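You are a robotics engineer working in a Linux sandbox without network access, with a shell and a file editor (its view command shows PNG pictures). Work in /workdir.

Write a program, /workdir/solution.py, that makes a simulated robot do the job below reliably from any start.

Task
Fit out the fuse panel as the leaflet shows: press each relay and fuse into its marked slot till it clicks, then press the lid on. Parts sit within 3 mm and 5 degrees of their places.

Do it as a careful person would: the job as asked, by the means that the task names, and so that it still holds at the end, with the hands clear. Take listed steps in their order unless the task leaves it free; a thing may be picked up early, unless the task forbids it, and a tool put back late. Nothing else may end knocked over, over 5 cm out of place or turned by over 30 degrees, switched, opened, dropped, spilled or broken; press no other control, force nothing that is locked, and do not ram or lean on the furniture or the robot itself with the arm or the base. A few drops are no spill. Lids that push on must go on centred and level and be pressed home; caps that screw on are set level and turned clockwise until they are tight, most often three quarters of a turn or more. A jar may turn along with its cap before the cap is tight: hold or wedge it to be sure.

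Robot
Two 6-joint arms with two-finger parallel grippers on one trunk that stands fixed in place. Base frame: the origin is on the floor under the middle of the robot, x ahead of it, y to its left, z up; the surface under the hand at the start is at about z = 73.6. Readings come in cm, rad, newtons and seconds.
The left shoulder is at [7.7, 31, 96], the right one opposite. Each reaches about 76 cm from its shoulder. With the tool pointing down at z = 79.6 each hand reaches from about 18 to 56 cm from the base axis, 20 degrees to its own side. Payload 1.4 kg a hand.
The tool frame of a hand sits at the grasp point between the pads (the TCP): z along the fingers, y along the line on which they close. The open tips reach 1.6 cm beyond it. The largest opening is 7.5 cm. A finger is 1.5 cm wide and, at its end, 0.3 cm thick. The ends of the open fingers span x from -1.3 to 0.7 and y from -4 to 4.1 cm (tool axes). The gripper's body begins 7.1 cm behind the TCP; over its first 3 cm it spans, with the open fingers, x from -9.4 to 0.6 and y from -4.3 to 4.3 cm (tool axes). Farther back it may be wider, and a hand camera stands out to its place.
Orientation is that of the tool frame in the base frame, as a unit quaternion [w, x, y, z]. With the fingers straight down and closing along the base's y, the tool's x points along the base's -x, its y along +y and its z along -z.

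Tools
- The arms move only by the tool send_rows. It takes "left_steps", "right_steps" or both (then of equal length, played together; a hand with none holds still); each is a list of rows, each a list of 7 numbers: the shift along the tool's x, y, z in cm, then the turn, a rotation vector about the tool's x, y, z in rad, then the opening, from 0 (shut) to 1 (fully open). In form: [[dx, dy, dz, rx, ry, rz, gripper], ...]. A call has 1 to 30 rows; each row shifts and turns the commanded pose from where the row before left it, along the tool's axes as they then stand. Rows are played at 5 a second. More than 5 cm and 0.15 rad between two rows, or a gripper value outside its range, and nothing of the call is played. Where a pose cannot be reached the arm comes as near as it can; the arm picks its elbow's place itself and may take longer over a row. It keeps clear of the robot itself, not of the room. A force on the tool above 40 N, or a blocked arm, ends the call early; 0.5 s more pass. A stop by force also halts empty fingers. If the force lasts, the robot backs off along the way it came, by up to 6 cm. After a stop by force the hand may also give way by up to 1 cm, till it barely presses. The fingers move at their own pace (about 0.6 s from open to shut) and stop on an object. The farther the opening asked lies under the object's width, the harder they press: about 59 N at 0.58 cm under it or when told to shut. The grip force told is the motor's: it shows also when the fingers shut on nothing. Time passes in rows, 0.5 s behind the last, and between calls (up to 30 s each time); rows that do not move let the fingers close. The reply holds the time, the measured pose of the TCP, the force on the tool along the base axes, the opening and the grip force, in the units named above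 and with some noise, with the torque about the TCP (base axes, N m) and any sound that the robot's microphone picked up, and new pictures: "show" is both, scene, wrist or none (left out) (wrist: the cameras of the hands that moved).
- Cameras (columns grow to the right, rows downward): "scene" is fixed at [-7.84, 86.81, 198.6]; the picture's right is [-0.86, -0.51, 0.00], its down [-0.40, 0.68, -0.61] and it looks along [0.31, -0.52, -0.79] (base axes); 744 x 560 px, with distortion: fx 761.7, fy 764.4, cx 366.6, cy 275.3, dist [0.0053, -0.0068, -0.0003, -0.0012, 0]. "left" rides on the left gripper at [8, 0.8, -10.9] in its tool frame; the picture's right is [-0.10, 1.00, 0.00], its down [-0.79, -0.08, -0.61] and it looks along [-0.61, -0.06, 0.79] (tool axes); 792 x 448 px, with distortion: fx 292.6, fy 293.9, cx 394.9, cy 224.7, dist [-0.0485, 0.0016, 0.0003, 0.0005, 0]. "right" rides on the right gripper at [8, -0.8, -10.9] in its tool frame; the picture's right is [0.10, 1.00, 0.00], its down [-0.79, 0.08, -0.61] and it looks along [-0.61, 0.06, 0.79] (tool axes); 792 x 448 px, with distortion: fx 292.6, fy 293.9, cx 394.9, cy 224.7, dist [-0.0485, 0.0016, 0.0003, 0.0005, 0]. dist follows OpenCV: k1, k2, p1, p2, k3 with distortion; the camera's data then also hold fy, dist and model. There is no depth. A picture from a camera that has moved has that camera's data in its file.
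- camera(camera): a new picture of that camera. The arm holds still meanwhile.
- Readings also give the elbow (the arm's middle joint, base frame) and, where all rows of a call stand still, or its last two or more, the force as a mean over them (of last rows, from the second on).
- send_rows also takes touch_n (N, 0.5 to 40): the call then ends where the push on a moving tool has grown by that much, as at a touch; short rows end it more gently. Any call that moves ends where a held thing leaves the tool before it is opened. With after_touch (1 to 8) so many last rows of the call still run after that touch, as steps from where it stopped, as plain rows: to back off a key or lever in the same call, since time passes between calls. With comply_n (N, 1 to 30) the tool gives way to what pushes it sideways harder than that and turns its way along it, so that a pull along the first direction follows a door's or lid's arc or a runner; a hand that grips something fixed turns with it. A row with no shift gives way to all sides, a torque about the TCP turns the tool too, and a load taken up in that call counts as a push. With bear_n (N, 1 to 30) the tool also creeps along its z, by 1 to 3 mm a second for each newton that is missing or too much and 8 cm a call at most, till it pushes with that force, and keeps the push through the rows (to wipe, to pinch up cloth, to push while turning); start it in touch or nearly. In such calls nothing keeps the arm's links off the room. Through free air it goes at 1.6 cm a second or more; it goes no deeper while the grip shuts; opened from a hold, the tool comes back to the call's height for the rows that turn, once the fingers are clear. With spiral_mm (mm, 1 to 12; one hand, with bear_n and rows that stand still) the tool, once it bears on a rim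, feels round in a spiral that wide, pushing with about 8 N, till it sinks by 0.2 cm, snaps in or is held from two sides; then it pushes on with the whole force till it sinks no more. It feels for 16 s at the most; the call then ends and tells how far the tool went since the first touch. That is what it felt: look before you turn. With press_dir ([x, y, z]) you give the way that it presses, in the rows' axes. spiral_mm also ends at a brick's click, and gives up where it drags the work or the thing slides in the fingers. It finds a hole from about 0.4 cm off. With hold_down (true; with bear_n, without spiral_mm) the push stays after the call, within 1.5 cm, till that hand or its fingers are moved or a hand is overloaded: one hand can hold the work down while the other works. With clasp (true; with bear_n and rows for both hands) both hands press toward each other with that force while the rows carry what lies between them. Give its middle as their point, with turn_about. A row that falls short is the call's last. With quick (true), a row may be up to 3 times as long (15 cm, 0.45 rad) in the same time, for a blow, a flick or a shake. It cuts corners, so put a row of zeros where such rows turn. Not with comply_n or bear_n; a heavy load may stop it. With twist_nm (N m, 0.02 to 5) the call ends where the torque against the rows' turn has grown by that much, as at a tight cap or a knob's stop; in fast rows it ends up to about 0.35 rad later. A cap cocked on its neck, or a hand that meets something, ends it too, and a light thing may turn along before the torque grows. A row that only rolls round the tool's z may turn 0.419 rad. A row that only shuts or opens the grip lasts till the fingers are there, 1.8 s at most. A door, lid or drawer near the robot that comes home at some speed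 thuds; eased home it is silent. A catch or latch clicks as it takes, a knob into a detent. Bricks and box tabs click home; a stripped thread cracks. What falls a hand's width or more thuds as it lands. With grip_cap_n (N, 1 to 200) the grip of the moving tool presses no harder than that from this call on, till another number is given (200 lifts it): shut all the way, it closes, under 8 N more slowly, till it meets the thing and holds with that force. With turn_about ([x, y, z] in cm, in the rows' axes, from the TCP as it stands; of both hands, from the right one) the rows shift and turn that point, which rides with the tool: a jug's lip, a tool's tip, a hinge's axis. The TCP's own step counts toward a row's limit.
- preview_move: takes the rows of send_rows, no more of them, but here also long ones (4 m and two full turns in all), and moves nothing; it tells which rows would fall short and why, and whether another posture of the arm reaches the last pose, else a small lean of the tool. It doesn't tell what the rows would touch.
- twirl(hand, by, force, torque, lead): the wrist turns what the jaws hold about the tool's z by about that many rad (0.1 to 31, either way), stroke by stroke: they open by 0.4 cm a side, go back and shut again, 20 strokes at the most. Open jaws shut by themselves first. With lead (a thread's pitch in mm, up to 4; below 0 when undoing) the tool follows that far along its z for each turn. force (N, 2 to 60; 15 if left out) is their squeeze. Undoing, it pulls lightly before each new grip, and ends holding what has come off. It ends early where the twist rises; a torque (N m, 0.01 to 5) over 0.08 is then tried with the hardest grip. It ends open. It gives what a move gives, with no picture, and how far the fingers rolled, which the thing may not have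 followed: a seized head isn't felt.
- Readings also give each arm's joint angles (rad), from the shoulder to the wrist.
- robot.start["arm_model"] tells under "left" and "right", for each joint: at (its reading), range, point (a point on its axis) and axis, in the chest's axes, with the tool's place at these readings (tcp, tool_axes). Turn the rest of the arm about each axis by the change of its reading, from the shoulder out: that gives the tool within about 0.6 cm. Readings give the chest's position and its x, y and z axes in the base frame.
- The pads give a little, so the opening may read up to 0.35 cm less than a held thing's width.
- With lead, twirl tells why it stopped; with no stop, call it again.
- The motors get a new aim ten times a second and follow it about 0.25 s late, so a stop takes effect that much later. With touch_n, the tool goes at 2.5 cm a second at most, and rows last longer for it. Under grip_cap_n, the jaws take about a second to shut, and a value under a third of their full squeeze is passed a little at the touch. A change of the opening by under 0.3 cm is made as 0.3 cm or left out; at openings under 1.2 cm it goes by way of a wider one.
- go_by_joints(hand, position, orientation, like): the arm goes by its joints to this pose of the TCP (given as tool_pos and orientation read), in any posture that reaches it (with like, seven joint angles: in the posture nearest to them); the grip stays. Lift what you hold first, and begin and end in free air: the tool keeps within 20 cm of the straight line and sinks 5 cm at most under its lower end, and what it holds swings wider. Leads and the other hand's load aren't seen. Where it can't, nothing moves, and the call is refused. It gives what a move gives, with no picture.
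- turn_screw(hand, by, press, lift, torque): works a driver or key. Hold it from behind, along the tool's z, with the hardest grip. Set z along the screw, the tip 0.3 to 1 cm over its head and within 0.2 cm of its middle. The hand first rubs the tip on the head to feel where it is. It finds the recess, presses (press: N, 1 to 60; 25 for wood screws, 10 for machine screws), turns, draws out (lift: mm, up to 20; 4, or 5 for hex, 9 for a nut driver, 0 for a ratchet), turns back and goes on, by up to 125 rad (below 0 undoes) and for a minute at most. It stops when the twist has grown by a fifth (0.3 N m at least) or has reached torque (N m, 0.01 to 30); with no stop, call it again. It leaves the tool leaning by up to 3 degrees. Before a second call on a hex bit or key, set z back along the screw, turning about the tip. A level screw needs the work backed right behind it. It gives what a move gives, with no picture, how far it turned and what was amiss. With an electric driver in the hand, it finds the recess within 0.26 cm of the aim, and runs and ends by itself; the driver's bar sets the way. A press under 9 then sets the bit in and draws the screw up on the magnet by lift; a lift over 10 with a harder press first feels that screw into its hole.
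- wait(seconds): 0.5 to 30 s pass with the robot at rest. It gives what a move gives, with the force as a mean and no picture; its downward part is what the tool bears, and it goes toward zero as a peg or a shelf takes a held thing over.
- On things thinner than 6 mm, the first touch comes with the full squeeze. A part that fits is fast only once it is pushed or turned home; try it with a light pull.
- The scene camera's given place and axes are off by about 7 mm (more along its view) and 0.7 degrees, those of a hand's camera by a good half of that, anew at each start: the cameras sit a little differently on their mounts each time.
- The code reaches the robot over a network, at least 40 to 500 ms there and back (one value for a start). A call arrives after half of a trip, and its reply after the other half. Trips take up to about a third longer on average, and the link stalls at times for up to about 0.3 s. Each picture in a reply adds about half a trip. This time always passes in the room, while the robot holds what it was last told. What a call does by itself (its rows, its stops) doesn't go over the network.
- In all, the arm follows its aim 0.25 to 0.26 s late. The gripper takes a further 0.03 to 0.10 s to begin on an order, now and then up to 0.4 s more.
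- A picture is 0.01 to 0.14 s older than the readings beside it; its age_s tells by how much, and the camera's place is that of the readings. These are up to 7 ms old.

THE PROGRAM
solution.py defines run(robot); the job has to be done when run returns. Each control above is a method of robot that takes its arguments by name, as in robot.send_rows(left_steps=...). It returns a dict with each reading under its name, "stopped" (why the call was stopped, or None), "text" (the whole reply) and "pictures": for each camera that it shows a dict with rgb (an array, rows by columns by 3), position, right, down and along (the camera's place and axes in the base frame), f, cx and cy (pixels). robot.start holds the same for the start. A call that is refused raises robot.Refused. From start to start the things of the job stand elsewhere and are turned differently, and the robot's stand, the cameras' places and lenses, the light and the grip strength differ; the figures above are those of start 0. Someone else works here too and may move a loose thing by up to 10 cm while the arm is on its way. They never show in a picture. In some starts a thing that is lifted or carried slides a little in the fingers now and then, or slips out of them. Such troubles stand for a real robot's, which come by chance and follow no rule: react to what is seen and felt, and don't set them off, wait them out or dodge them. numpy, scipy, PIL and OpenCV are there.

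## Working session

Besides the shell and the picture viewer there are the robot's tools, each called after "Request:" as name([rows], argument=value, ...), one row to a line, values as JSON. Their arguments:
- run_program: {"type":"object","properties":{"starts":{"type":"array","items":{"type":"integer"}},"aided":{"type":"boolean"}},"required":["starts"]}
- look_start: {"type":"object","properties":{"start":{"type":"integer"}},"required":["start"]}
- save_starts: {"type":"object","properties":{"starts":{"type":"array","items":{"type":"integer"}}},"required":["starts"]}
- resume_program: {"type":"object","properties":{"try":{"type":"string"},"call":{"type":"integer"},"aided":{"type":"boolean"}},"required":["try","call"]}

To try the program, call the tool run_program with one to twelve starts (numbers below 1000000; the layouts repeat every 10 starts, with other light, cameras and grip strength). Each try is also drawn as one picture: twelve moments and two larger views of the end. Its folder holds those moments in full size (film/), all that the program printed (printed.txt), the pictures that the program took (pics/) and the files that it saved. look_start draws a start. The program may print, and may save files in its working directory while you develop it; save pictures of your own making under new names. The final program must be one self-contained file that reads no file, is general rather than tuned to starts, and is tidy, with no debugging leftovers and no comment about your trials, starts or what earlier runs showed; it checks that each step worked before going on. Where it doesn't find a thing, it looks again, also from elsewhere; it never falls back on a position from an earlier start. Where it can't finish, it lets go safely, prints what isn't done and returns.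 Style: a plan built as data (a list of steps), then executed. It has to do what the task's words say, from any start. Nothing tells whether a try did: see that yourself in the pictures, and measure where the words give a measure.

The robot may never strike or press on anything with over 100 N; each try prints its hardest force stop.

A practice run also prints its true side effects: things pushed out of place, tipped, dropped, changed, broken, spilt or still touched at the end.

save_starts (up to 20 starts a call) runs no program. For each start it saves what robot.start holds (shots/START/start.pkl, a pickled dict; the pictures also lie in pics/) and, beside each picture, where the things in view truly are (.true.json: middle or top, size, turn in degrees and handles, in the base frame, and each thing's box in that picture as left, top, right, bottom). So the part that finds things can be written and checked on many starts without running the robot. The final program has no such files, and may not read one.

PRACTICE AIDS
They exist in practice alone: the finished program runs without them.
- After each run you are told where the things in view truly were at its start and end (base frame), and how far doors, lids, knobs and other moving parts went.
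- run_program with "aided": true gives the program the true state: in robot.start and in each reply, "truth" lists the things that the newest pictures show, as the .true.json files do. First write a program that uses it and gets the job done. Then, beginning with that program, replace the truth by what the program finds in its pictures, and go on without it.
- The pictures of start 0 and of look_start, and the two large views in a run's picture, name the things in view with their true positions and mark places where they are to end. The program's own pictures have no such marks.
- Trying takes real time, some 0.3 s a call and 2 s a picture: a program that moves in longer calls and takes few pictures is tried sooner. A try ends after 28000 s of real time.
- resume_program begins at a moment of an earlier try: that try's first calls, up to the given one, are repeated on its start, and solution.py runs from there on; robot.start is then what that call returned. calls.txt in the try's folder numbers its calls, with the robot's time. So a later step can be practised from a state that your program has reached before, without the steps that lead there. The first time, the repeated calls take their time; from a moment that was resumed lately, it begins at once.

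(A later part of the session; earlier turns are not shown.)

```bash
cd /workdir && cat src/10_geometry.py src/20_things.py src/30_arm.py
```

```text
"""Fits out the fuse panel: the relays, the two rows of fuses, then the lid.

Lengths are in cm, angles in rad, forces in N. A pose is a 4 x 4 matrix in the base frame.
"""
from copy import copy
from dataclasses import dataclass
from itertools import product

import cv2
import numpy as np
from scipy.optimize import least_squares
from scipy.spatial.transform import Rotation

# ---------------------------------------------------------------- geometry

UP = np.array([0.0, 0.0, 1.0])
CORNERS = np.array(list(product((-1.0, 1.0), repeat=3)))


class Setback(Exception):
    """A step did not work out; looking again and planning anew may help."""


def length(vectors):
    return np.linalg.norm(vectors, axis=-1)


def unit(vectors):
    return vectors / np.maximum(length(vectors), 1e-12)[..., None]


def rot(vectors):
    vectors = np.array(vectors, float)
    return Rotation.from_rotvec(vectors.reshape(-1, 3)).as_matrix().reshape(*vectors.shape, 3)


def rotvec(pose):
    return Rotation.from_matrix(pose[..., :3, :3]).as_rotvec()


def frame(axes=np.eye(3), origin=(0, 0, 0)):
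    pose = np.zeros((*np.broadcast_shapes(np.shape(axes)[:-2], np.shape(origin)[:-1]), 4, 4))
    pose[..., :3, :3], pose[..., :3, 3], pose[..., 3, 3] = axes, origin, 1
    return pose


def inverse(pose):
    back = np.swapaxes(pose[..., :3, :3], -1, -2)
    return frame(back, -(back @ pose[..., :3, 3:])[..., 0])


def apply(pose, points):
    points = np.asarray(points, float)
    origin = pose[..., :3, 3] if points.ndim == 1 else pose[..., None, :3, 3]
    return points @ np.swapaxes(pose[..., :3, :3], -1, -2) + origin


def shifted(pose, shift):
    return frame(pose[..., :3, :3], pose[..., :3, 3] + shift)


def raised(pose, height):
    return shifted(pose, np.multiply.outer(height, UP))


def nudge(pose, step):
    """The pose after a shift and a turn along its own axes."""
    return pose @ frame(rot(step[..., 3:]), step[..., :3])


def difference(pose, other):
    """The step that nudges the pose onto the other."""
    between = inverse(pose) @ other
    return np.concatenate([between[..., :3, 3], rotvec(between)], axis=-1)


def heading(angle):
    return np.stack([np.cos(angle), np.sin(angle), np.zeros_like(angle)], axis=-1)


def level_pose(yaw, origin=(0, 0, 0)):
    return frame(rot(np.multiply.outer(yaw, UP)), origin)


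def tool_axes(yaw, lean):
    """Fingers down, camera on the side opposite to yaw; lean swings the tips toward yaw."""
    ahead, lean = heading(yaw), np.asarray(lean)[..., None]
    z = np.sin(lean) * ahead - np.cos(lean) * UP
    y = np.broadcast_to(np.cross(UP, ahead), z.shape)
    return np.stack([np.cross(y, z), y, z], axis=-1)


def grid(*axes):
    return np.stack(np.meshgrid(*axes, indexing="ij"), axis=-1).reshape(-1, len(axes)).astype(float)


def blur(image, sigma):
    return cv2.GaussianBlur(np.asarray(image, np.float32), (0, 0), sigma)


def fill_hull(image, pixels, value):
    hull = cv2.convexHull(np.round(np.clip(pixels, -5000, 5000) * 16).astype(np.int32).reshape(-1, 2))
    cv2.fillConvexPoly(image, hull, value, shift=4)
    return image


def sample(image, pixels):
    flat = np.asarray(pixels, np.float32).reshape(-1, pixels.shape[-2], 2)
    values = cv2.remap(image, flat, None, cv2.INTER_LINEAR)
    return values.reshape(*pixels.shape[:-1], *image.shape[2:])
# ---------------------------------------------------------------- the things of the job


class Shape:
    """A thing made of boxes (centre, half size). The first is its body; z is up once it is fitted."""

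    def __init__(self, *boxes):
        self.boxes = np.array(boxes, float)
        self.half = self.boxes[0, 1]
        self.corners = self.boxes[:, :1] + CORNERS * self.boxes[:, 1:]
        self.points = np.vstack([centre + grid(*(np.linspace(-h, h, 2 + int(h / 1.5)) for h in half))
                                 for centre, half in self.boxes])


@dataclass(eq=False)
class Thing:
    kind: str
    shape: Shape
    pose: np.ndarray
    fitted: bool = False

    @property
    def place(self):
        return self.pose[:3, 3]


PITCH = 4.4
PANEL_HALF = np.array([6.6, 11.0])
PANEL_HEIGHT = 4.0
SEAT_DEPTH = 1.2
PANEL = Shape(((0, 0, -2), (6.6, 11, 2)), ((0, 0, -3.5), (6.6, 13.2, 0.5)), ((7.6, 0, -2.3), (1, 1.3, 1.3)))
FUSE = Shape(((0, 0, 0), (0.45, 1.45, 1.05)), *(((0, y, -1.65), (0.04, 0.4, 0.6)) for y in (-0.8, 0.8)))
RELAY = Shape(((0, 0, 0), (1.4, 1.4, 1.3)),
              *(((x, y, -1.9), (0.04, 0.32, 0.6)) for x in (-0.8, 0.8) for y in (-0.8, 0.8)))
LID = Shape(((0, 0, 0), (7, 11.4, 2.5)), ((0, 0, 3.5), (0.6, 3, 1)))
STANDS = Shape(((0, 0, 0), (5, 10.5, 0.9))), Shape(((0, 0, 0), (2.6, 10, 0.9)))
COLOURS = {
    "FAN": (150, 150, 150), "MAIN": (225, 225, 220), "PUMP": (150, 90, 55),
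    "20 A": (235, 215, 50), "30 A": (65, 185, 75), "40 A": (240, 140, 45),
    "50 A": (205, 50, 40), "60 A": (50, 110, 205),
}
LEAFLET = [["FAN", "FAN", "MAIN", "PUMP", "PUMP"],
           ["60 A", "40 A", "50 A", "40 A", "60 A"],
           ["20 A", "30 A", "30 A", "50 A", "20 A"]]


def slot_centre(row, column):
    """Panel axes: x to the relay row, y to the left, z up from its top."""
    return np.array([(1 - row) * PITCH, (2 - column) * PITCH, 0.0])
# ---------------------------------------------------------------- the arms

FULL_OPENING = 7.5
JOINT_GAINS = np.array([80.0, 80, 80, 10, 10, 10])
JOINT_SLACK = np.array([3, 8, 6, 6, 4, 6]) * 1e-3
# An arm's errors, in sixes: joint offsets, camera mount, joint flex, joint play, shoulder mount.
USUAL_ERRORS = np.array([*[0] * 12, 0, 0.7, 0.7, 4, 3, 3, 2.2, 0, 0, 2.2, 2.2, 1, 0, 0, 0, 0, -17, 0]) * 1e-3
ERROR_SPREAD = np.repeat([0.035, 0.4, 0.006, 0.001, 0.002, 0.001, 0.1, 0.004, 0.008, 0.001], [6, 3, 3, 3, 3, 6, 3, 1, 1, 1])


class Kinematics:
    """Joints: swing, shoulder, elbow, pitch, bend, roll."""

    def __init__(self, model, chest):
        self.used = [i for i, axis in enumerate(model["axis"]) if length(axis) > 0.5]
        points = apply(chest, np.array(model["point"])[self.used])
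        axes = unit(np.array(model["axis"])[self.used] @ chest[:3, :3].T)
        self.home = chest @ frame(rot(rotvec(np.transpose(model["tool_axes"]))), model["tcp"])
        self.base = np.append(points[0, :2], points[1, 2])
        wrist = points[5] + axes[5] * ((points[4] - points[5]) @ axes[5])
        self.root = frame(origin=self.base)
        self.links = length(np.diff([self.base, *points[1:4], wrist], axis=0))
        self.wrist = apply(inverse(self.home), wrist)
        self.rest = self.solve(self.home)
        self.signs = np.sign((self.chain(self.rest)[2] * axes).sum(axis=1))
        self.at = np.array(model["at"])
        self.low, self.high = np.sort([self.from_readings(end) for end in np.transpose(model["range"])], axis=0)
        self.low[2] = 0.15

    def from_readings(self, readings):
        return self.rest + (readings - self.at)[self.used] * self.signs

    def solve(self, pose):
        offset, upper, fore, neck = self.links
        pose = inverse(self.root) @ pose
        wrist = apply(pose, self.wrist)
        swing = np.arctan2(wrist[..., 1], wrist[..., 0])
        c, s = np.cos(swing)[..., None], np.sin(swing)[..., None]
        out, side = c * pose[..., 0, :3] + s * pose[..., 1, :3], c * pose[..., 1, :3] - s * pose[..., 0, :3]
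        pitch = np.arctan2(out[..., 2], pose[..., 2, 2]) % (2 * np.pi)
        ahead = length(wrist[..., :2]) - offset - neck * np.sin(pitch)
        above = wrist[..., 2] - neck * np.cos(pitch)
        span = np.hypot(ahead, above)
        elbow = np.arccos(np.clip((span ** 2 - upper ** 2 - fore ** 2) / (2 * upper * fore), -1, 1))
        shoulder = np.arctan2(ahead, above) - np.arctan2(fore * np.sin(elbow), upper + fore * np.cos(elbow))
        bend, roll = np.arcsin(np.clip(side[..., 2], -1, 1)), np.arctan2(side[..., 0], side[..., 1])
        return np.stack([swing, shoulder, elbow, pitch - shoulder - elbow, bend, roll], -1)

    def chain(self, joints):
        """The tool pose, and a point on each joint's axis with that axis."""
        up, base = self.root[:3, 2], self.root[:3, 3]
        out, side = (heading(joints[..., 0] + turn) @ self.root[:3, :3].T for turn in (0, np.pi / 2))
        points = [base + 0 * out, base + self.links[0] * out]
        for link in (1, 2, 3):
            pitch = joints[..., 1:link + 1].sum(axis=-1, keepdims=True)
            along = np.sin(pitch) * out + np.cos(pitch) * up
            points.append(points[-1] + self.links[link] * along)
        bend, roll = joints[..., 4:5], joints[..., 5:6]
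        x = np.cross(side, along)
        y, z = np.cos(bend) * side - np.sin(bend) * along, np.cos(bend) * along + np.sin(bend) * side
        axes = np.stack([np.cos(roll) * x + np.sin(roll) * y, np.cos(roll) * y - np.sin(roll) * x, z], -1)
        return (frame(axes, points[-1] - axes @ self.wrist), np.stack(points + points[-1:], -2),
                np.stack([up + 0 * out, side, side, side, -x, z], -2))

    def forward(self, joints):
        return self.chain(joints)[0]

    def margin(self, joints):
        return np.minimum(joints - self.low, self.high - joints).min(axis=-1)

    def within(self, joints, margin):
        return np.clip(joints, self.low + margin, self.high - margin)

    def jacobian(self, joints, point=(0, 0, 0)):
        tool, points, axes = self.chain(joints)
        return np.cross(axes, apply(tool, point) - points).T

    def gravity(self, joints):
        """The rough torque of the arm's weight about each joint."""
        tool, points, axes = self.chain(joints)
        middles = (points[..., 1:, :] + points[..., :-1, :]) / 2
        centres = np.concatenate([middles, apply(tool, [[-4.6, 0, -9]])], axis=-2)
        weights = np.triu(np.ones(6)) * [0, 0.118, 0.098, 0.044, 0.039, 0.059]
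        levers = weights @ centres - weights.sum(axis=1)[:, None] * points
        return (np.cross(UP, levers) * axes).sum(axis=-1)


def finger_outline(opening, side):
    inner = np.array([[0.7, 0, 1.6], [-0.8, 0, 1.6], [0.6, 0, -6.5], [-9.4, 0, -5.3]])
    outer = inner + np.outer([0.3, 0.3, 2.6, 0.6], [0, 1, 0])
    return (np.vstack([inner, outer]) + [0, opening / 2, 0]) * [1, side, 1]


def hand_balls(opening):
    """Balls (x, y, z, radius) that fill the hand; those far from the tips include some room to spare."""
    finger = np.array([[0.45, 0.1, 1.35, 0.2], [-0.55, 0.1, 1.35, 0.2], [0.4, 0.25, 0, 0.3], [-2, 0.2, 0, 0.25],
                       [0.2, 0.5, -1.8, 0.55], [-2, 0.5, -1.8, 0.5], [-4.3, 0.3, -1.8, 0.3],
                       [-0.1, 1, -4, 1], [-3.4, 0.7, -4, 0.8], [-6.7, 0.3, -3.7, 0.3],
                       [-0.4, 1.6, -6.4, 1.6], [-9, 0.3, -5.6, 0.3]])
    finger[:, 1] += opening / 2
    body = [[x, y, -8.5, 1.9] for x in (-7.6, -4.4, -1.2) for y in (-3, 0, 3)]
    return np.vstack([finger, finger * [1, -1, 1, 1], body,
                      [[-4.4, 0, -12.5, 3.6], [4, 0, -11.5, 1.5], [8.6, 0, -11.7, 2.3]]])


class Arm:
    """Moves one arm by its joints, and knows how its readings differ from the truth."""

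    def __init__(self, robot, name, chest):
        start = robot.start
        self.robot, self.name = robot, name
        self.nominal = Kinematics(start["arm_model"][name], chest)
        self.nominal_mount = inverse(self.nominal.home) @ camera_pose(start["pictures"][name])
        self.adopt(USUAL_ERRORS)
        self.joints = self.command = self.nominal.rest
        self.trail = np.zeros(6)
        self.take(start)
        self.opening = min(self.width, FULL_OPENING)
        self.load, self.hold = None, None

    def adopt(self, errors):
        self.errors = errors
        self.mount = nudge(self.nominal_mount, errors[6:12])
        self.kin = copy(self.nominal)
        self.kin.root = nudge(self.nominal.root, errors[24:])
        self.kin.low, self.kin.high = self.nominal.low + errors[:6], self.nominal.high + errors[:6]

    def take(self, reply):
        joints = self.nominal.from_readings(reply[f"{self.name}_joint angles"])
        miss = reply[f"{self.name}_tool_pos"] - self.nominal.forward(joints)[:3, 3]
        joints = joints + np.linalg.pinv(self.nominal.jacobian(joints)) @ miss
        self.trail = np.clip(self.trail + (joints - self.joints) / 0.0022, -1, 1)
        self.joints, self.reply = joints, reply
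        self.width = reply[f"{self.name}_width"]

    def misreading(self, joints, trail, errors):
        """What offsets, flex and play add to the joints' readings."""
        weight = self.nominal.gravity(joints + errors[:6])
        pulled = np.tanh(weight / 0.1)
        return errors[:6] + errors[12:18] * weight + errors[18:24] * (pulled - (1 - np.abs(pulled)) * trail)

    def camera(self, joints, trail, errors):
        footing = nudge(self.nominal.root, errors[24:]) @ inverse(self.nominal.root)
        tool = footing @ self.nominal.forward(joints + self.misreading(joints, trail, errors))
        return tool @ nudge(self.nominal_mount, errors[6:12])

    @property
    def posture(self):
        return self.joints + self.misreading(self.joints, self.trail, self.errors)

    @property
    def pose(self):
        return self.kin.forward(self.posture)

    def reading_at(self, posture):
        return posture - self.misreading(posture - self.errors[:6], self.trail, self.errors)

    def balls(self, postures, opening):
        """The centres and radii of balls that fill the hand and the arm."""
        tool, points, axes = self.kin.chain(postures)
        hand = hand_balls(opening)
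        shares = np.array([[0.5, 0.5, 0, 0], [0.25, 0.75, 0, 0], [0, 1, 0, 0], [0, 0.7, 0.3, 0],
                           [0, 0.35, 0.65, 0], [0, 0, 1, 0], [0, 0, 0, 1]])
        motor = points[..., 4:5, :] + 5.5 * axes[..., 4:5, :]
        centres = np.concatenate([apply(tool, hand[:, :3]), motor, shares @ points[..., 1:5, :]], axis=-2)
        return centres, np.append(hand[:, 3], [3.8, 4, 4, 5, 5, 4.5, 4.5, 4])

    def play(self, commands, **options):
        """Sends joint commands as rows; gives what was heard."""
        heard = ""
        for first in range(0, len(commands), 30):
            batch = self.nominal.within(commands[first:first + 30], 0.01)
            poses = self.nominal.forward(np.array([self.command, *batch]))
            rows = [[*step.round(6).tolist(), self.opening / FULL_OPENING] for step in difference(poses[:-1], poses[1:])]
            last = first + 30 >= len(commands)
            self.take(self.robot.send_rows(**{f"{self.name}_steps": rows}, **(options if last else {})))
            self.command = batch[-1]
            text = self.reply["text"]
            if self.reply["stopped"] or "out of reach" in text:
                self.command = self.joints
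                raise Setback(f"the {self.name} arm stopped: {self.reply['stopped'] or 'out of reach'}")
            heard += "".join(line for line in text.splitlines() if line.startswith("heard"))
        return heard

    def follow(self, commands, speed=1.0, still=0, **options):
        """Runs through the commands, easing in and out."""
        corners = np.array([self.command, *commands])
        way = np.vstack([np.linspace(a, b, 8, endpoint=False) for a, b in zip(corners, corners[1:])] + [corners[-1]])
        poses = self.nominal.forward(way)
        steps = difference(poses[:-1], poses[1:])
        rows = np.max([length(steps[:, :3]) / 3.8, length(steps[:, 3:]) / 0.135,
                       np.abs(np.diff(way, axis=0)).max(axis=1) / 0.16], axis=0) / speed
        done = np.append(0, np.cumsum(rows + 1e-9))
        count = int(np.ceil(done[-1] + min(2.6, 3.2 * np.sqrt(done[-1]))))
        pace = np.minimum(np.minimum(np.arange(count) + 1, np.arange(count)[::-1] + 0.3), 3)
        marks = np.cumsum(pace) / pace.sum() * done[-1]
        timed = np.transpose([np.interp(marks, done, joint) for joint in way.T])
        return self.play([*timed, *[corners[-1]] * still], **options)

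    def aim(self, pose):
        return self.reading_at(self.kin.solve(pose))

    def slide(self, pose, speed=0.5, **options):
        """Goes straight to a near pose, leading each joint by its slack."""
        here = self.pose
        commands = self.aim(nudge(here, np.outer(np.linspace(0.25, 1, 4), difference(here, pose))))
        way = np.clip((commands[-1] - self.joints) / 0.002, -1, 1)
        resting = np.clip(self.command - self.joints, -0.6 * JOINT_SLACK, 0.6 * JOINT_SLACK)
        return self.follow(commands + JOINT_SLACK * way + (1 - np.abs(way)) * resting, speed, **options)

    def set_opening(self, opening, **options):
        self.opening = float(min(opening, FULL_OPENING))
        return self.play([self.command], **options)

    def look(self):
        if self.name not in self.reply["pictures"]:
            self.play([self.command], show="wrist")
        return View(self.reply["pictures"][self.name], self)
```

```bash
cd /workdir && cat src/40_views.py src/50_panel.py src/60_bench.py
```

```text
# ---------------------------------------------------------------- pictures


def camera_pose(picture):
    axes = np.column_stack([picture["right"], picture["down"], picture["along"]])
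    return frame(rot(rotvec(axes)), picture["position"])


def hues(rgb):
    """How green and how warm colours are, whatever their brightness."""
    red, green, blue = np.moveaxis(np.asarray(rgb, np.float32), -1, 0)
    bright = np.maximum(np.maximum(red, green), blue) + 8
    return (green - (red + blue) / 2) / bright, (red - blue) / bright


def benchness(rgb):
    green, warm = hues(blur(rgb, 0.8))
    return np.clip(np.minimum(np.minimum(green - 0.06, 0.44 - green), 0.26 - np.abs(warm)) / 0.05, 0, 1)


class View:
    """A hand camera's picture, freed of lens distortion and colour cast, with the gripper masked out."""

    def __init__(self, picture, arm):
        raw = np.ascontiguousarray(picture["rgb"], np.uint8)
        self.size = raw.shape[1::-1]
        self.lens = np.array([[picture["f"], 0, picture["cx"]],
                              [0, picture.get("fy", picture["f"]), picture["cy"]], [0, 0, 1]], float)
        distortion = np.array(picture.get("dist", np.zeros(5)), float)
        maps = cv2.initUndistortRectifyMap(self.lens, distortion, None, self.lens, self.size, cv2.CV_32FC1)
        self.rgb = self.balanced(cv2.remap(raw, *maps, cv2.INTER_CUBIC, borderMode=cv2.BORDER_REPLICATE))
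        self.arm, self.trail, self.width = arm, arm.trail, arm.width
        self.joints = arm.nominal.solve(camera_pose(picture) @ inverse(arm.nominal_mount))
        self.sighting = None
        self.correct()

    def correct(self):
        """Takes over what is known by now of the arm's errors."""
        self.pose = self.arm.camera(self.joints, self.trail, self.arm.errors)
        self.tool = self.pose @ inverse(self.arm.mount)
        rail = max(4.6, self.width / 2 + 2.6)
        body = np.vstack([grid([-9.4, 0.6], [-5, 5], [-10, -7]), grid([0.6], [-rail, rail], [-6.4, -7])])
        self.clear = np.ones(self.size[::-1], np.uint8)
        for piece in finger_outline(self.width, -1), finger_outline(self.width, 1), body:
            fill_hull(self.clear, self.project(apply(self.tool, (piece[:, None] + 0.12 * CORNERS).reshape(-1, 3))), 0)

    @staticmethod
    def balanced(rgb):
        """The bench is neither warm nor cool, and grey things are not green."""
        small = cv2.resize(rgb, None, fx=0.25, fy=0.25, interpolation=cv2.INTER_AREA).astype(float)
        green, warm = hues(small)
        bench = (green > 0.11) & (np.abs(warm) < 0.3)
        cast = np.median(np.log((small[bench, 0] + 1) / (small[bench, 2] + 1))) if bench.sum() > 100 else 0
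        gains = np.exp([-cast / 2, 0, cast / 2])
        green, warm = hues(small * gains)
        grey = (np.abs(green) < 0.08) & (np.abs(warm) < 0.15) & (small[..., 1] > 25)
        gains[1] -= np.percentile(green[grey], 40) if grey.sum() > 100 else 0
        return cv2.transform(rgb, np.diag(gains))

    def pixels(self, local):
        point = np.asarray(local) @ self.lens.T
        return point[..., :2] / np.maximum(point[..., 2:], 0.5)

    def project(self, points):
        return self.pixels(apply(inverse(self.pose), points))

    def from_above(self, image, to_world, size):
        """The image as it falls on a plane; to_world takes the plane's pixels to points."""
        warp = self.lens @ inverse(self.pose)[:3] @ to_world
        flat = cv2.warpPerspective(image, warp, size, flags=cv2.INTER_LINEAR | cv2.WARP_INVERSE_MAP)
        flat[np.add.outer(warp[2, 1] * np.arange(size[1]), warp[2, 0] * np.arange(size[0])) + warp[2, 2] < 1] = 0
        return flat
# ---------------------------------------------------------------- the panel's print

LABEL_SIZE = {"FAN": (2.1, 0.78), "MAIN": (2.45, 0.7), "PUMP": (2.5, 0.62)}
FUSE_LABEL_SIZE = (2.14, 0.78)


class PanelPrint:
    """The marks on the panel's top, drawn to scale."""

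    SCALE = 40

    def __init__(self, layout):
        fine = 3 * self.SCALE
        sheet = np.full((*(2 * fine * PANEL_HALF).round().astype(int), 3), 55, np.float32)

        def area(centre, depth, width):
            low = ((PANEL_HALF - centre[:2] - [depth / 2, width / 2]) * fine).round().astype(int)
            high = ((PANEL_HALF - centre[:2] + [depth / 2, width / 2]) * fine).round().astype(int)
            return np.s_[low[0]:high[0], low[1]:high[1]]

        exact = np.zeros(sheet.shape[:2], np.float32)
        for row, column in np.ndindex(3, 5):
            kind, centre = layout[row][column], slot_centre(row, column)
            depth, width = (3.1, 3.1) if row == 0 else (1.25, 3.25)
            exact[area(centre + [0.125, 0, 0], depth + 0.55, width + 0.7)] = 1
            sheet[area(centre, depth + 0.1, width + 0.1)] = COLOURS[kind]
            sheet[area(centre, depth - 0.1, width - 0.1)] = 55
            for x in ((-0.8, 0.8) if row == 0 else (0.0,)):
                for y in (-0.8, 0.8):
                    sheet[area(centre + [x, y, 0], 0.27, 0.73 if row == 0 else 0.9)] = 5
            length, height = LABEL_SIZE.get(kind, FUSE_LABEL_SIZE)
            patch = sheet[area(centre - [2.03 if row == 0 else 1.13, 0, 0], height, length)]
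            patch += 175 * self.lettering(kind, patch.shape[1::-1])[..., None]
        self.rgb = cv2.resize(sheet, None, fx=1 / 3, fy=1 / 3, interpolation=cv2.INTER_AREA)
        self.grey = self.rgb.mean(axis=2) - 55
        self.exact = cv2.resize(exact, None, fx=1 / 3, fy=1 / 3, interpolation=cv2.INTER_AREA)
        step = 1 / self.SCALE
        self.to_panel = np.array([[0, -step, PANEL_HALF[0] - step / 2], [-step, 0, PANEL_HALF[1] - step / 2], [0, 0, 1]])

    @staticmethod
    def lettering(text, size):
        strip = np.zeros((160, 520), np.uint8)
        x = 30
        for letter in text:
            glyph = np.zeros((160, 160), np.uint8)
            cv2.putText(glyph, letter, (20, 125), cv2.FONT_HERSHEY_SIMPLEX, 4, 1, 19)
            used = np.flatnonzero(glyph.any(axis=0))
            width = {"M": 100, "A": 98, "N": 85, "U": 86, "F": 74, "P": 81, "I": 20, " ": 14}.get(letter, 69)
            if len(used):
                strip[:, x:x + width] = cv2.resize(glyph[:, used[0]:used[-1] + 1], (width, 160))
            x += width + {"F": 0, "A": 13, "M": 16, "I": 19, "U": 18, "P": 14}.get(letter, 12)
        left, top, width, height = cv2.boundingRect(strip)
        return cv2.resize(strip[top:top + height, left:left + width].astype(np.float32), size, interpolation=cv2.INTER_AREA)

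    def render(self, image, lens, local, size, fine=1):
        grow = np.array([[fine, 0, (fine - 1) / 2], [0, fine, (fine - 1) / 2], [0, 0, 1]])
        warp = grow @ lens @ local[:3, [0, 1, 3]] @ self.to_panel
        drawn = cv2.warpPerspective(image, warp, (size[0] * fine, size[1] * fine))
        return cv2.resize(drawn, tuple(size), interpolation=cv2.INTER_AREA)

    def find(self, view, height):
        """The level poses at which the marks match the picture best, with their scores."""
        step, size = 0.4, (350, 500)
        to_world = np.array([[step, 0, -20], [0, step, -100], [0, 0, height], [0, 0, 1]])
        seen = view.from_above(blur(view.rgb.mean(axis=2), 0.8), to_world, size)
        seen = blur(seen, 1) - blur(seen, 3)
        seen *= cv2.erode(view.from_above(view.clear, to_world, size), np.ones((5, 5))) / np.sqrt(blur(seen ** 2, 6) + 12)
        small, found = blur(self.grey, self.SCALE * step / 2), []
        for yaw in np.radians(np.arange(-90, 91, 5)):
            warp = np.array([[1 / step, 0, 35], [0, 1 / step, 35], [0, 0, 1]]) @ rot(yaw * UP) @ self.to_panel
            drawn = cv2.warpAffine(small, warp[:2], (71, 71))
            drawn = blur(drawn, 1) - blur(drawn, 3)
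            _, best, _, (x, y) = cv2.minMaxLoc(cv2.filter2D(seen, -1, drawn / np.linalg.norm(drawn)))
            found.append((best, level_pose(yaw, to_world[:3] @ [x, y, 1])))
        return sorted(found, key=lambda item: -item[0])[:2]

    def search(self, view, local, reach):
        """The pose after the turn of the camera that brings the drawn marks onto those in the picture."""
        lens = np.array([[0.5, 0, -0.25], [0, 0.5, -0.25], [0, 0, 1]]) @ view.lens
        small = cv2.resize(view.rgb, None, fx=0.5, fy=0.5, interpolation=cv2.INTER_AREA)
        size = small.shape[1::-1]
        seen = blur(small, 1.0) - blur(small, 3.0)
        seen /= np.sqrt(blur((seen ** 2).sum(axis=2), 6) + 30)[..., None]
        seen *= cv2.resize(view.clear, size, interpolation=cv2.INTER_AREA)[..., None]
        pad = int(reach / 2)
        seen = cv2.copyMakeBorder(seen, pad, pad, pad, pad, cv2.BORDER_CONSTANT)
        found = []
        for roll in (-0.05, 0.0, 0.05):
            for lift in (-0.8, 0.0, 0.8):
                trial = frame(rot([0, 0, roll])) @ local @ frame(origin=[0, 0, lift])
                drawn = self.render(self.rgb - 55, lens, trial, size, 3)
                drawn = blur(drawn, 1.0) - blur(drawn, 3.0)
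                score = cv2.matchTemplate(seen, drawn, cv2.TM_CCORR) / (np.linalg.norm(drawn) + 1)
                _, best, _, where = cv2.minMaxLoc(score)
                x, y = (np.array(where) - pad) / lens[0, 0] * trial[2, 3]
                found.append((best, frame(origin=[x, y, 0]) @ trial))
        return max(found, key=lambda item: item[0])[1]

    @staticmethod
    def least_match(points, match, weight):
        """How well the worst row or column of slots matches."""
        groups = [np.round(points[:, axis] / PITCH) == i for axis in (0, 1) for i in range(-1 - axis, 2 + axis)]
        return min(np.average(match[group], weights=weight[group]) for group in groups if weight[group].sum() > 0.03 * weight.sum())

    def align(self, view, local, clear, stages=((2, 1.6, 8), (2, 0.8, 5), (1, 0.8, 4))):
        """Refines the panel's pose in the camera's frame; also gives the share of marks that match and their information."""
        share, information = 0.0, np.zeros((6, 6))
        for shrink, sigma, rounds in stages:
            corners = view.pixels(apply(local, [[x * 7.4, y * 11.8, 0] for x in (-1, 1) for y in (-1, 1)]))
            low = np.clip(corners.min(axis=0) - 10, 0, view.size).astype(int)
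            size = (np.clip(corners.max(axis=0) + 10, 0, view.size).astype(int) - low) // shrink
            if size.min() < 12:
                return local, 0.0, information
            window = np.s_[low[1]:low[1] + size[1] * shrink, low[0]:low[0] + size[0] * shrink]
            shift = -(low + (shrink - 1) / 2) / shrink
            lens = np.array([[1 / shrink, 0, shift[0]], [0, 1 / shrink, shift[1]], [0, 0, 1]]) @ view.lens
            grey = cv2.resize(view.rgb[window].mean(axis=2, dtype=np.float32), tuple(size), interpolation=cv2.INTER_AREA)
            free = cv2.resize(clear[window].astype(np.float32), tuple(size), interpolation=cv2.INTER_AREA) > 0.9
            for _ in range(rounds):
                mask = cv2.erode(self.render(np.ones_like(self.grey), lens, local, size), np.ones((3, 3))) * free

                def detail(image):
                    return blur(image * mask, sigma) / (blur(mask, sigma) + 1e-3) - blur(image * mask, 3.5 * sigma) / (blur(mask, 3.5 * sigma) + 1e-3)

                def around(image):
                    return cv2.blur(cv2.blur(image * mask, (13, 13)), (13, 13))

                seen = detail(grey)
                drawn = detail(blur(self.render(self.grey, lens, local, size, 2 + shrink), 0.7 / shrink))
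                both, own, other = around(seen * drawn), around(drawn ** 2) + 2, around(seen ** 2) + 2
                gain = np.clip(both / own, 0.25, 2)
                match = np.clip(both / np.sqrt(own * other), 0, 1)
                slope_y, slope_x = np.gradient((seen + gain * drawn) / 2)
                weight = mask * (match ** 2 + 0.02) / (other * (1.05 - match ** 2))
                if shrink == 1:
                    weight *= 0.1 + self.render(self.exact, lens, local, size)
                v, u = np.nonzero((cv2.erode(mask, np.ones((3, 3))) > 0.9) & (cv2.dilate(np.abs(drawn), np.ones((3, 3))) > 2))
                if len(u) < 150:
                    return local, 0.0, information
                flat = np.column_stack([u, v, np.ones(len(u))]) @ np.linalg.inv(lens @ local[:3, [0, 1, 3]]).T
                points = flat / flat[:, 2:] * [1, 1, 0]
                gx, gy = slope_x[v, u], slope_y[v, u]
                pull = np.column_stack([gx * lens[0, 0], gy * lens[1, 1], gx * (lens[0, 2] - u) + gy * (lens[1, 2] - v)])
                pull = pull * flat[:, 2:] @ local[:3, :3]
                jacobian = np.hstack([pull, np.cross(points, pull)])
                weighted = jacobian.T * weight[v, u] / (12 * sigma ** 2)
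                information = weighted @ jacobian
                step = np.linalg.solve(information + np.diag([2, 2, 2, 400, 400, 400]), weighted @ (gain * drawn - seen)[v, u])
                local = nudge(local, step)
                share = self.least_match(points, match[v, u], drawn[v, u] ** 2)
                if np.abs(step * [1, 1, 1, 8, 8, 8]).max() < 0.004 * shrink ** 2:
                    break
        return local, share, information
# ---------------------------------------------------------------- the bench

CELL = 0.25
MAP_ORIGIN = np.array([-45.0, -115.0])
MAP_SIZE = (640, 920)
TALL, WALL = 32.0, 200.0
PLATE_CENTRE, PLATE_HALF = np.array([0, 0, -12.2]), np.array([17.7, 45.7, 2.4])


def disc(radius):
    return cv2.getStructuringElement(cv2.MORPH_ELLIPSE, (2 * round(radius / CELL) + 1,) * 2)


def opened(mask, radius):
    return cv2.morphologyEx(mask.astype(np.uint8), cv2.MORPH_OPEN, disc(radius)) > 0


def distance_to(mask):
    return np.minimum(cv2.distanceTransform((~mask).astype(np.uint8), cv2.DIST_L2, 5) * CELL, 99)


def cells(points):
    return (np.asarray(points)[..., :2] - MAP_ORIGIN) / CELL


def look_up(chart, points):
    index = np.clip(cells(points) + 0.5, 0, np.array(MAP_SIZE) - 1).astype(np.int32)
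    return chart[index[..., 1], index[..., 0]]


def blank_map():
    return np.zeros(MAP_SIZE[::-1], np.float32)


class Bench:
    """What is known of the bench top: its level, where it is bare, and the things on it."""

    def __init__(self, level, chest, hands):
        self.level, self.chest, self.things = level, chest, []
        self.robot_outline = np.vstack([apply(chest, CORNERS * (PLATE_HALF + 6)), *hands])
        self.top = self.bare = blank_map() > 0
        self.fixed = self.inland = blank_map()

    def from_above(self, view, image, height=0.0):
        to_world = np.array([[CELL, 0, MAP_ORIGIN[0]], [0, CELL, MAP_ORIGIN[1]], [0, 0, self.level + height], [0, 0, 1]])
        return view.from_above(image, to_world, MAP_SIZE)

    def sharpness(self, view, height=0.0):
        """How many of the view's pixels fall on each square cm."""
        x, y = (MAP_ORIGIN[i] + CELL * np.arange(MAP_SIZE[i], dtype=np.float32) - view.pose[i, 3] for i in (0, 1))
        above = view.pose[2, 3] - self.level - height
        density = view.lens[0, 0] ** 2 * above / (np.add.outer(y ** 2, x ** 2) + above ** 2) ** 1.5
        return np.clip(density, 0, 150).astype(np.float32) * self.from_above(view, cv2.erode(view.clear, np.ones((9, 9))), height)

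    def chart(self, views):
        """Marks as bare what any view shows as bench, and as tall what no known thing explains."""
        votes = sum(self.from_above(view, cv2.erode(view.bench, np.ones((2, 2)))) * self.sharpness(view) for view in views)
        count, labels, stats, _ = cv2.connectedComponentsWithStats(opened(votes > 4, 1).astype(np.uint8))
        if count < 2:
            raise Setback("the bench is not in sight")
        areas = stats[1:, cv2.CC_STAT_AREA]
        outline = np.argwhere(np.isin(labels, 1 + np.flatnonzero(areas > 0.15 * areas.max())))[:, ::-1]
        self.top = fill_hull(blank_map(), outline, 1) > 0
        self.bare = self.top & (votes > 4)
        room = fill_hull(blank_map(), np.vstack([outline, cells(self.robot_outline)]), 1) > 0
        plate = fill_hull(blank_map(), cells(apply(self.chest, CORNERS * PLATE_HALF)), 1) > 0
        self.inland = distance_to(plate | ~self.top)
        unknown = self.top & ~self.bare & (distance_to(plate) > 6) & (distance_to(self.heights(self.things) > 0) > 1.5)
        self.fixed = np.where(room, np.where(opened(unknown, 2.5), TALL, 0), WALL).astype(np.float32)

    def heights(self, things):
        boxes = [box for thing in things for box in apply(thing.pose, thing.shape.corners)]
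        chart = blank_map()
        for box in sorted(boxes, key=lambda box: box[:, 2].max()):
            fill_hull(chart, cells(box), box[:, 2].max() - self.level)
        return chart

    def without(self, *things):
        return Obstacles(self, np.maximum(self.fixed, self.heights([t for t in self.things if t not in things])))


class Obstacles:
    """Tells how far points are from the things on the bench and from the robot's trunk."""

    STEPS = np.array([1.05, 1.9, 2.9, 4.1, 5.1, 7.1, 10, TALL, WALL], np.float32)

    def __init__(self, bench, heights):
        self.bench = bench
        self.flat = np.stack([distance_to(heights > low) for low in (0, *self.STEPS[:-1])], axis=-1)

    def distance(self, points):
        flat = look_up(self.flat, points)
        above = (points[..., 2:] - self.bench.level).astype(np.float32) - self.STEPS
        return np.where(flat > 0, np.hypot(flat, np.maximum(above, 0)), np.maximum(above, -2)).min(axis=-1)

    def trunk_distance(self, points):
        local = apply(inverse(self.bench.chest), points)
        beyond = np.abs(local - PLATE_CENTRE) - PLATE_HALF
        plate = length(np.maximum(beyond, 0)) + np.minimum(beyond.max(axis=-1), 0)
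        x, y, z = np.moveaxis(local, -1, 0)
        shoulders = np.sqrt((x - 6) ** 2 + (np.abs(y) - 30) ** 2 + (z - np.clip(z, -8, 1)) ** 2) - 7.4
        return np.minimum(np.minimum(plate, shoulders), np.hypot(x + 2, y) - 6)

    def clearance(self, arm, postures, opening, other=None):
        """The least room between the arm and anything but the bench top."""
        centres, radii = arm.balls(postures, opening)
        room = (self.distance(centres) - radii).min(axis=-1)
        trunk = self.trunk_distance(centres) - np.clip(radii + 0.4, 2, 3.9)
        trunk[..., -7:-4] = 9
        room = np.minimum(room, trunk.min(axis=-1))
        if other is not None:
            big = radii > 1.55
            for centre, radius in zip(*other):
                room = np.minimum(room, (length(centres[..., big, :] - centre) - radii[big]).min(axis=-1) - radius)
        return room
```

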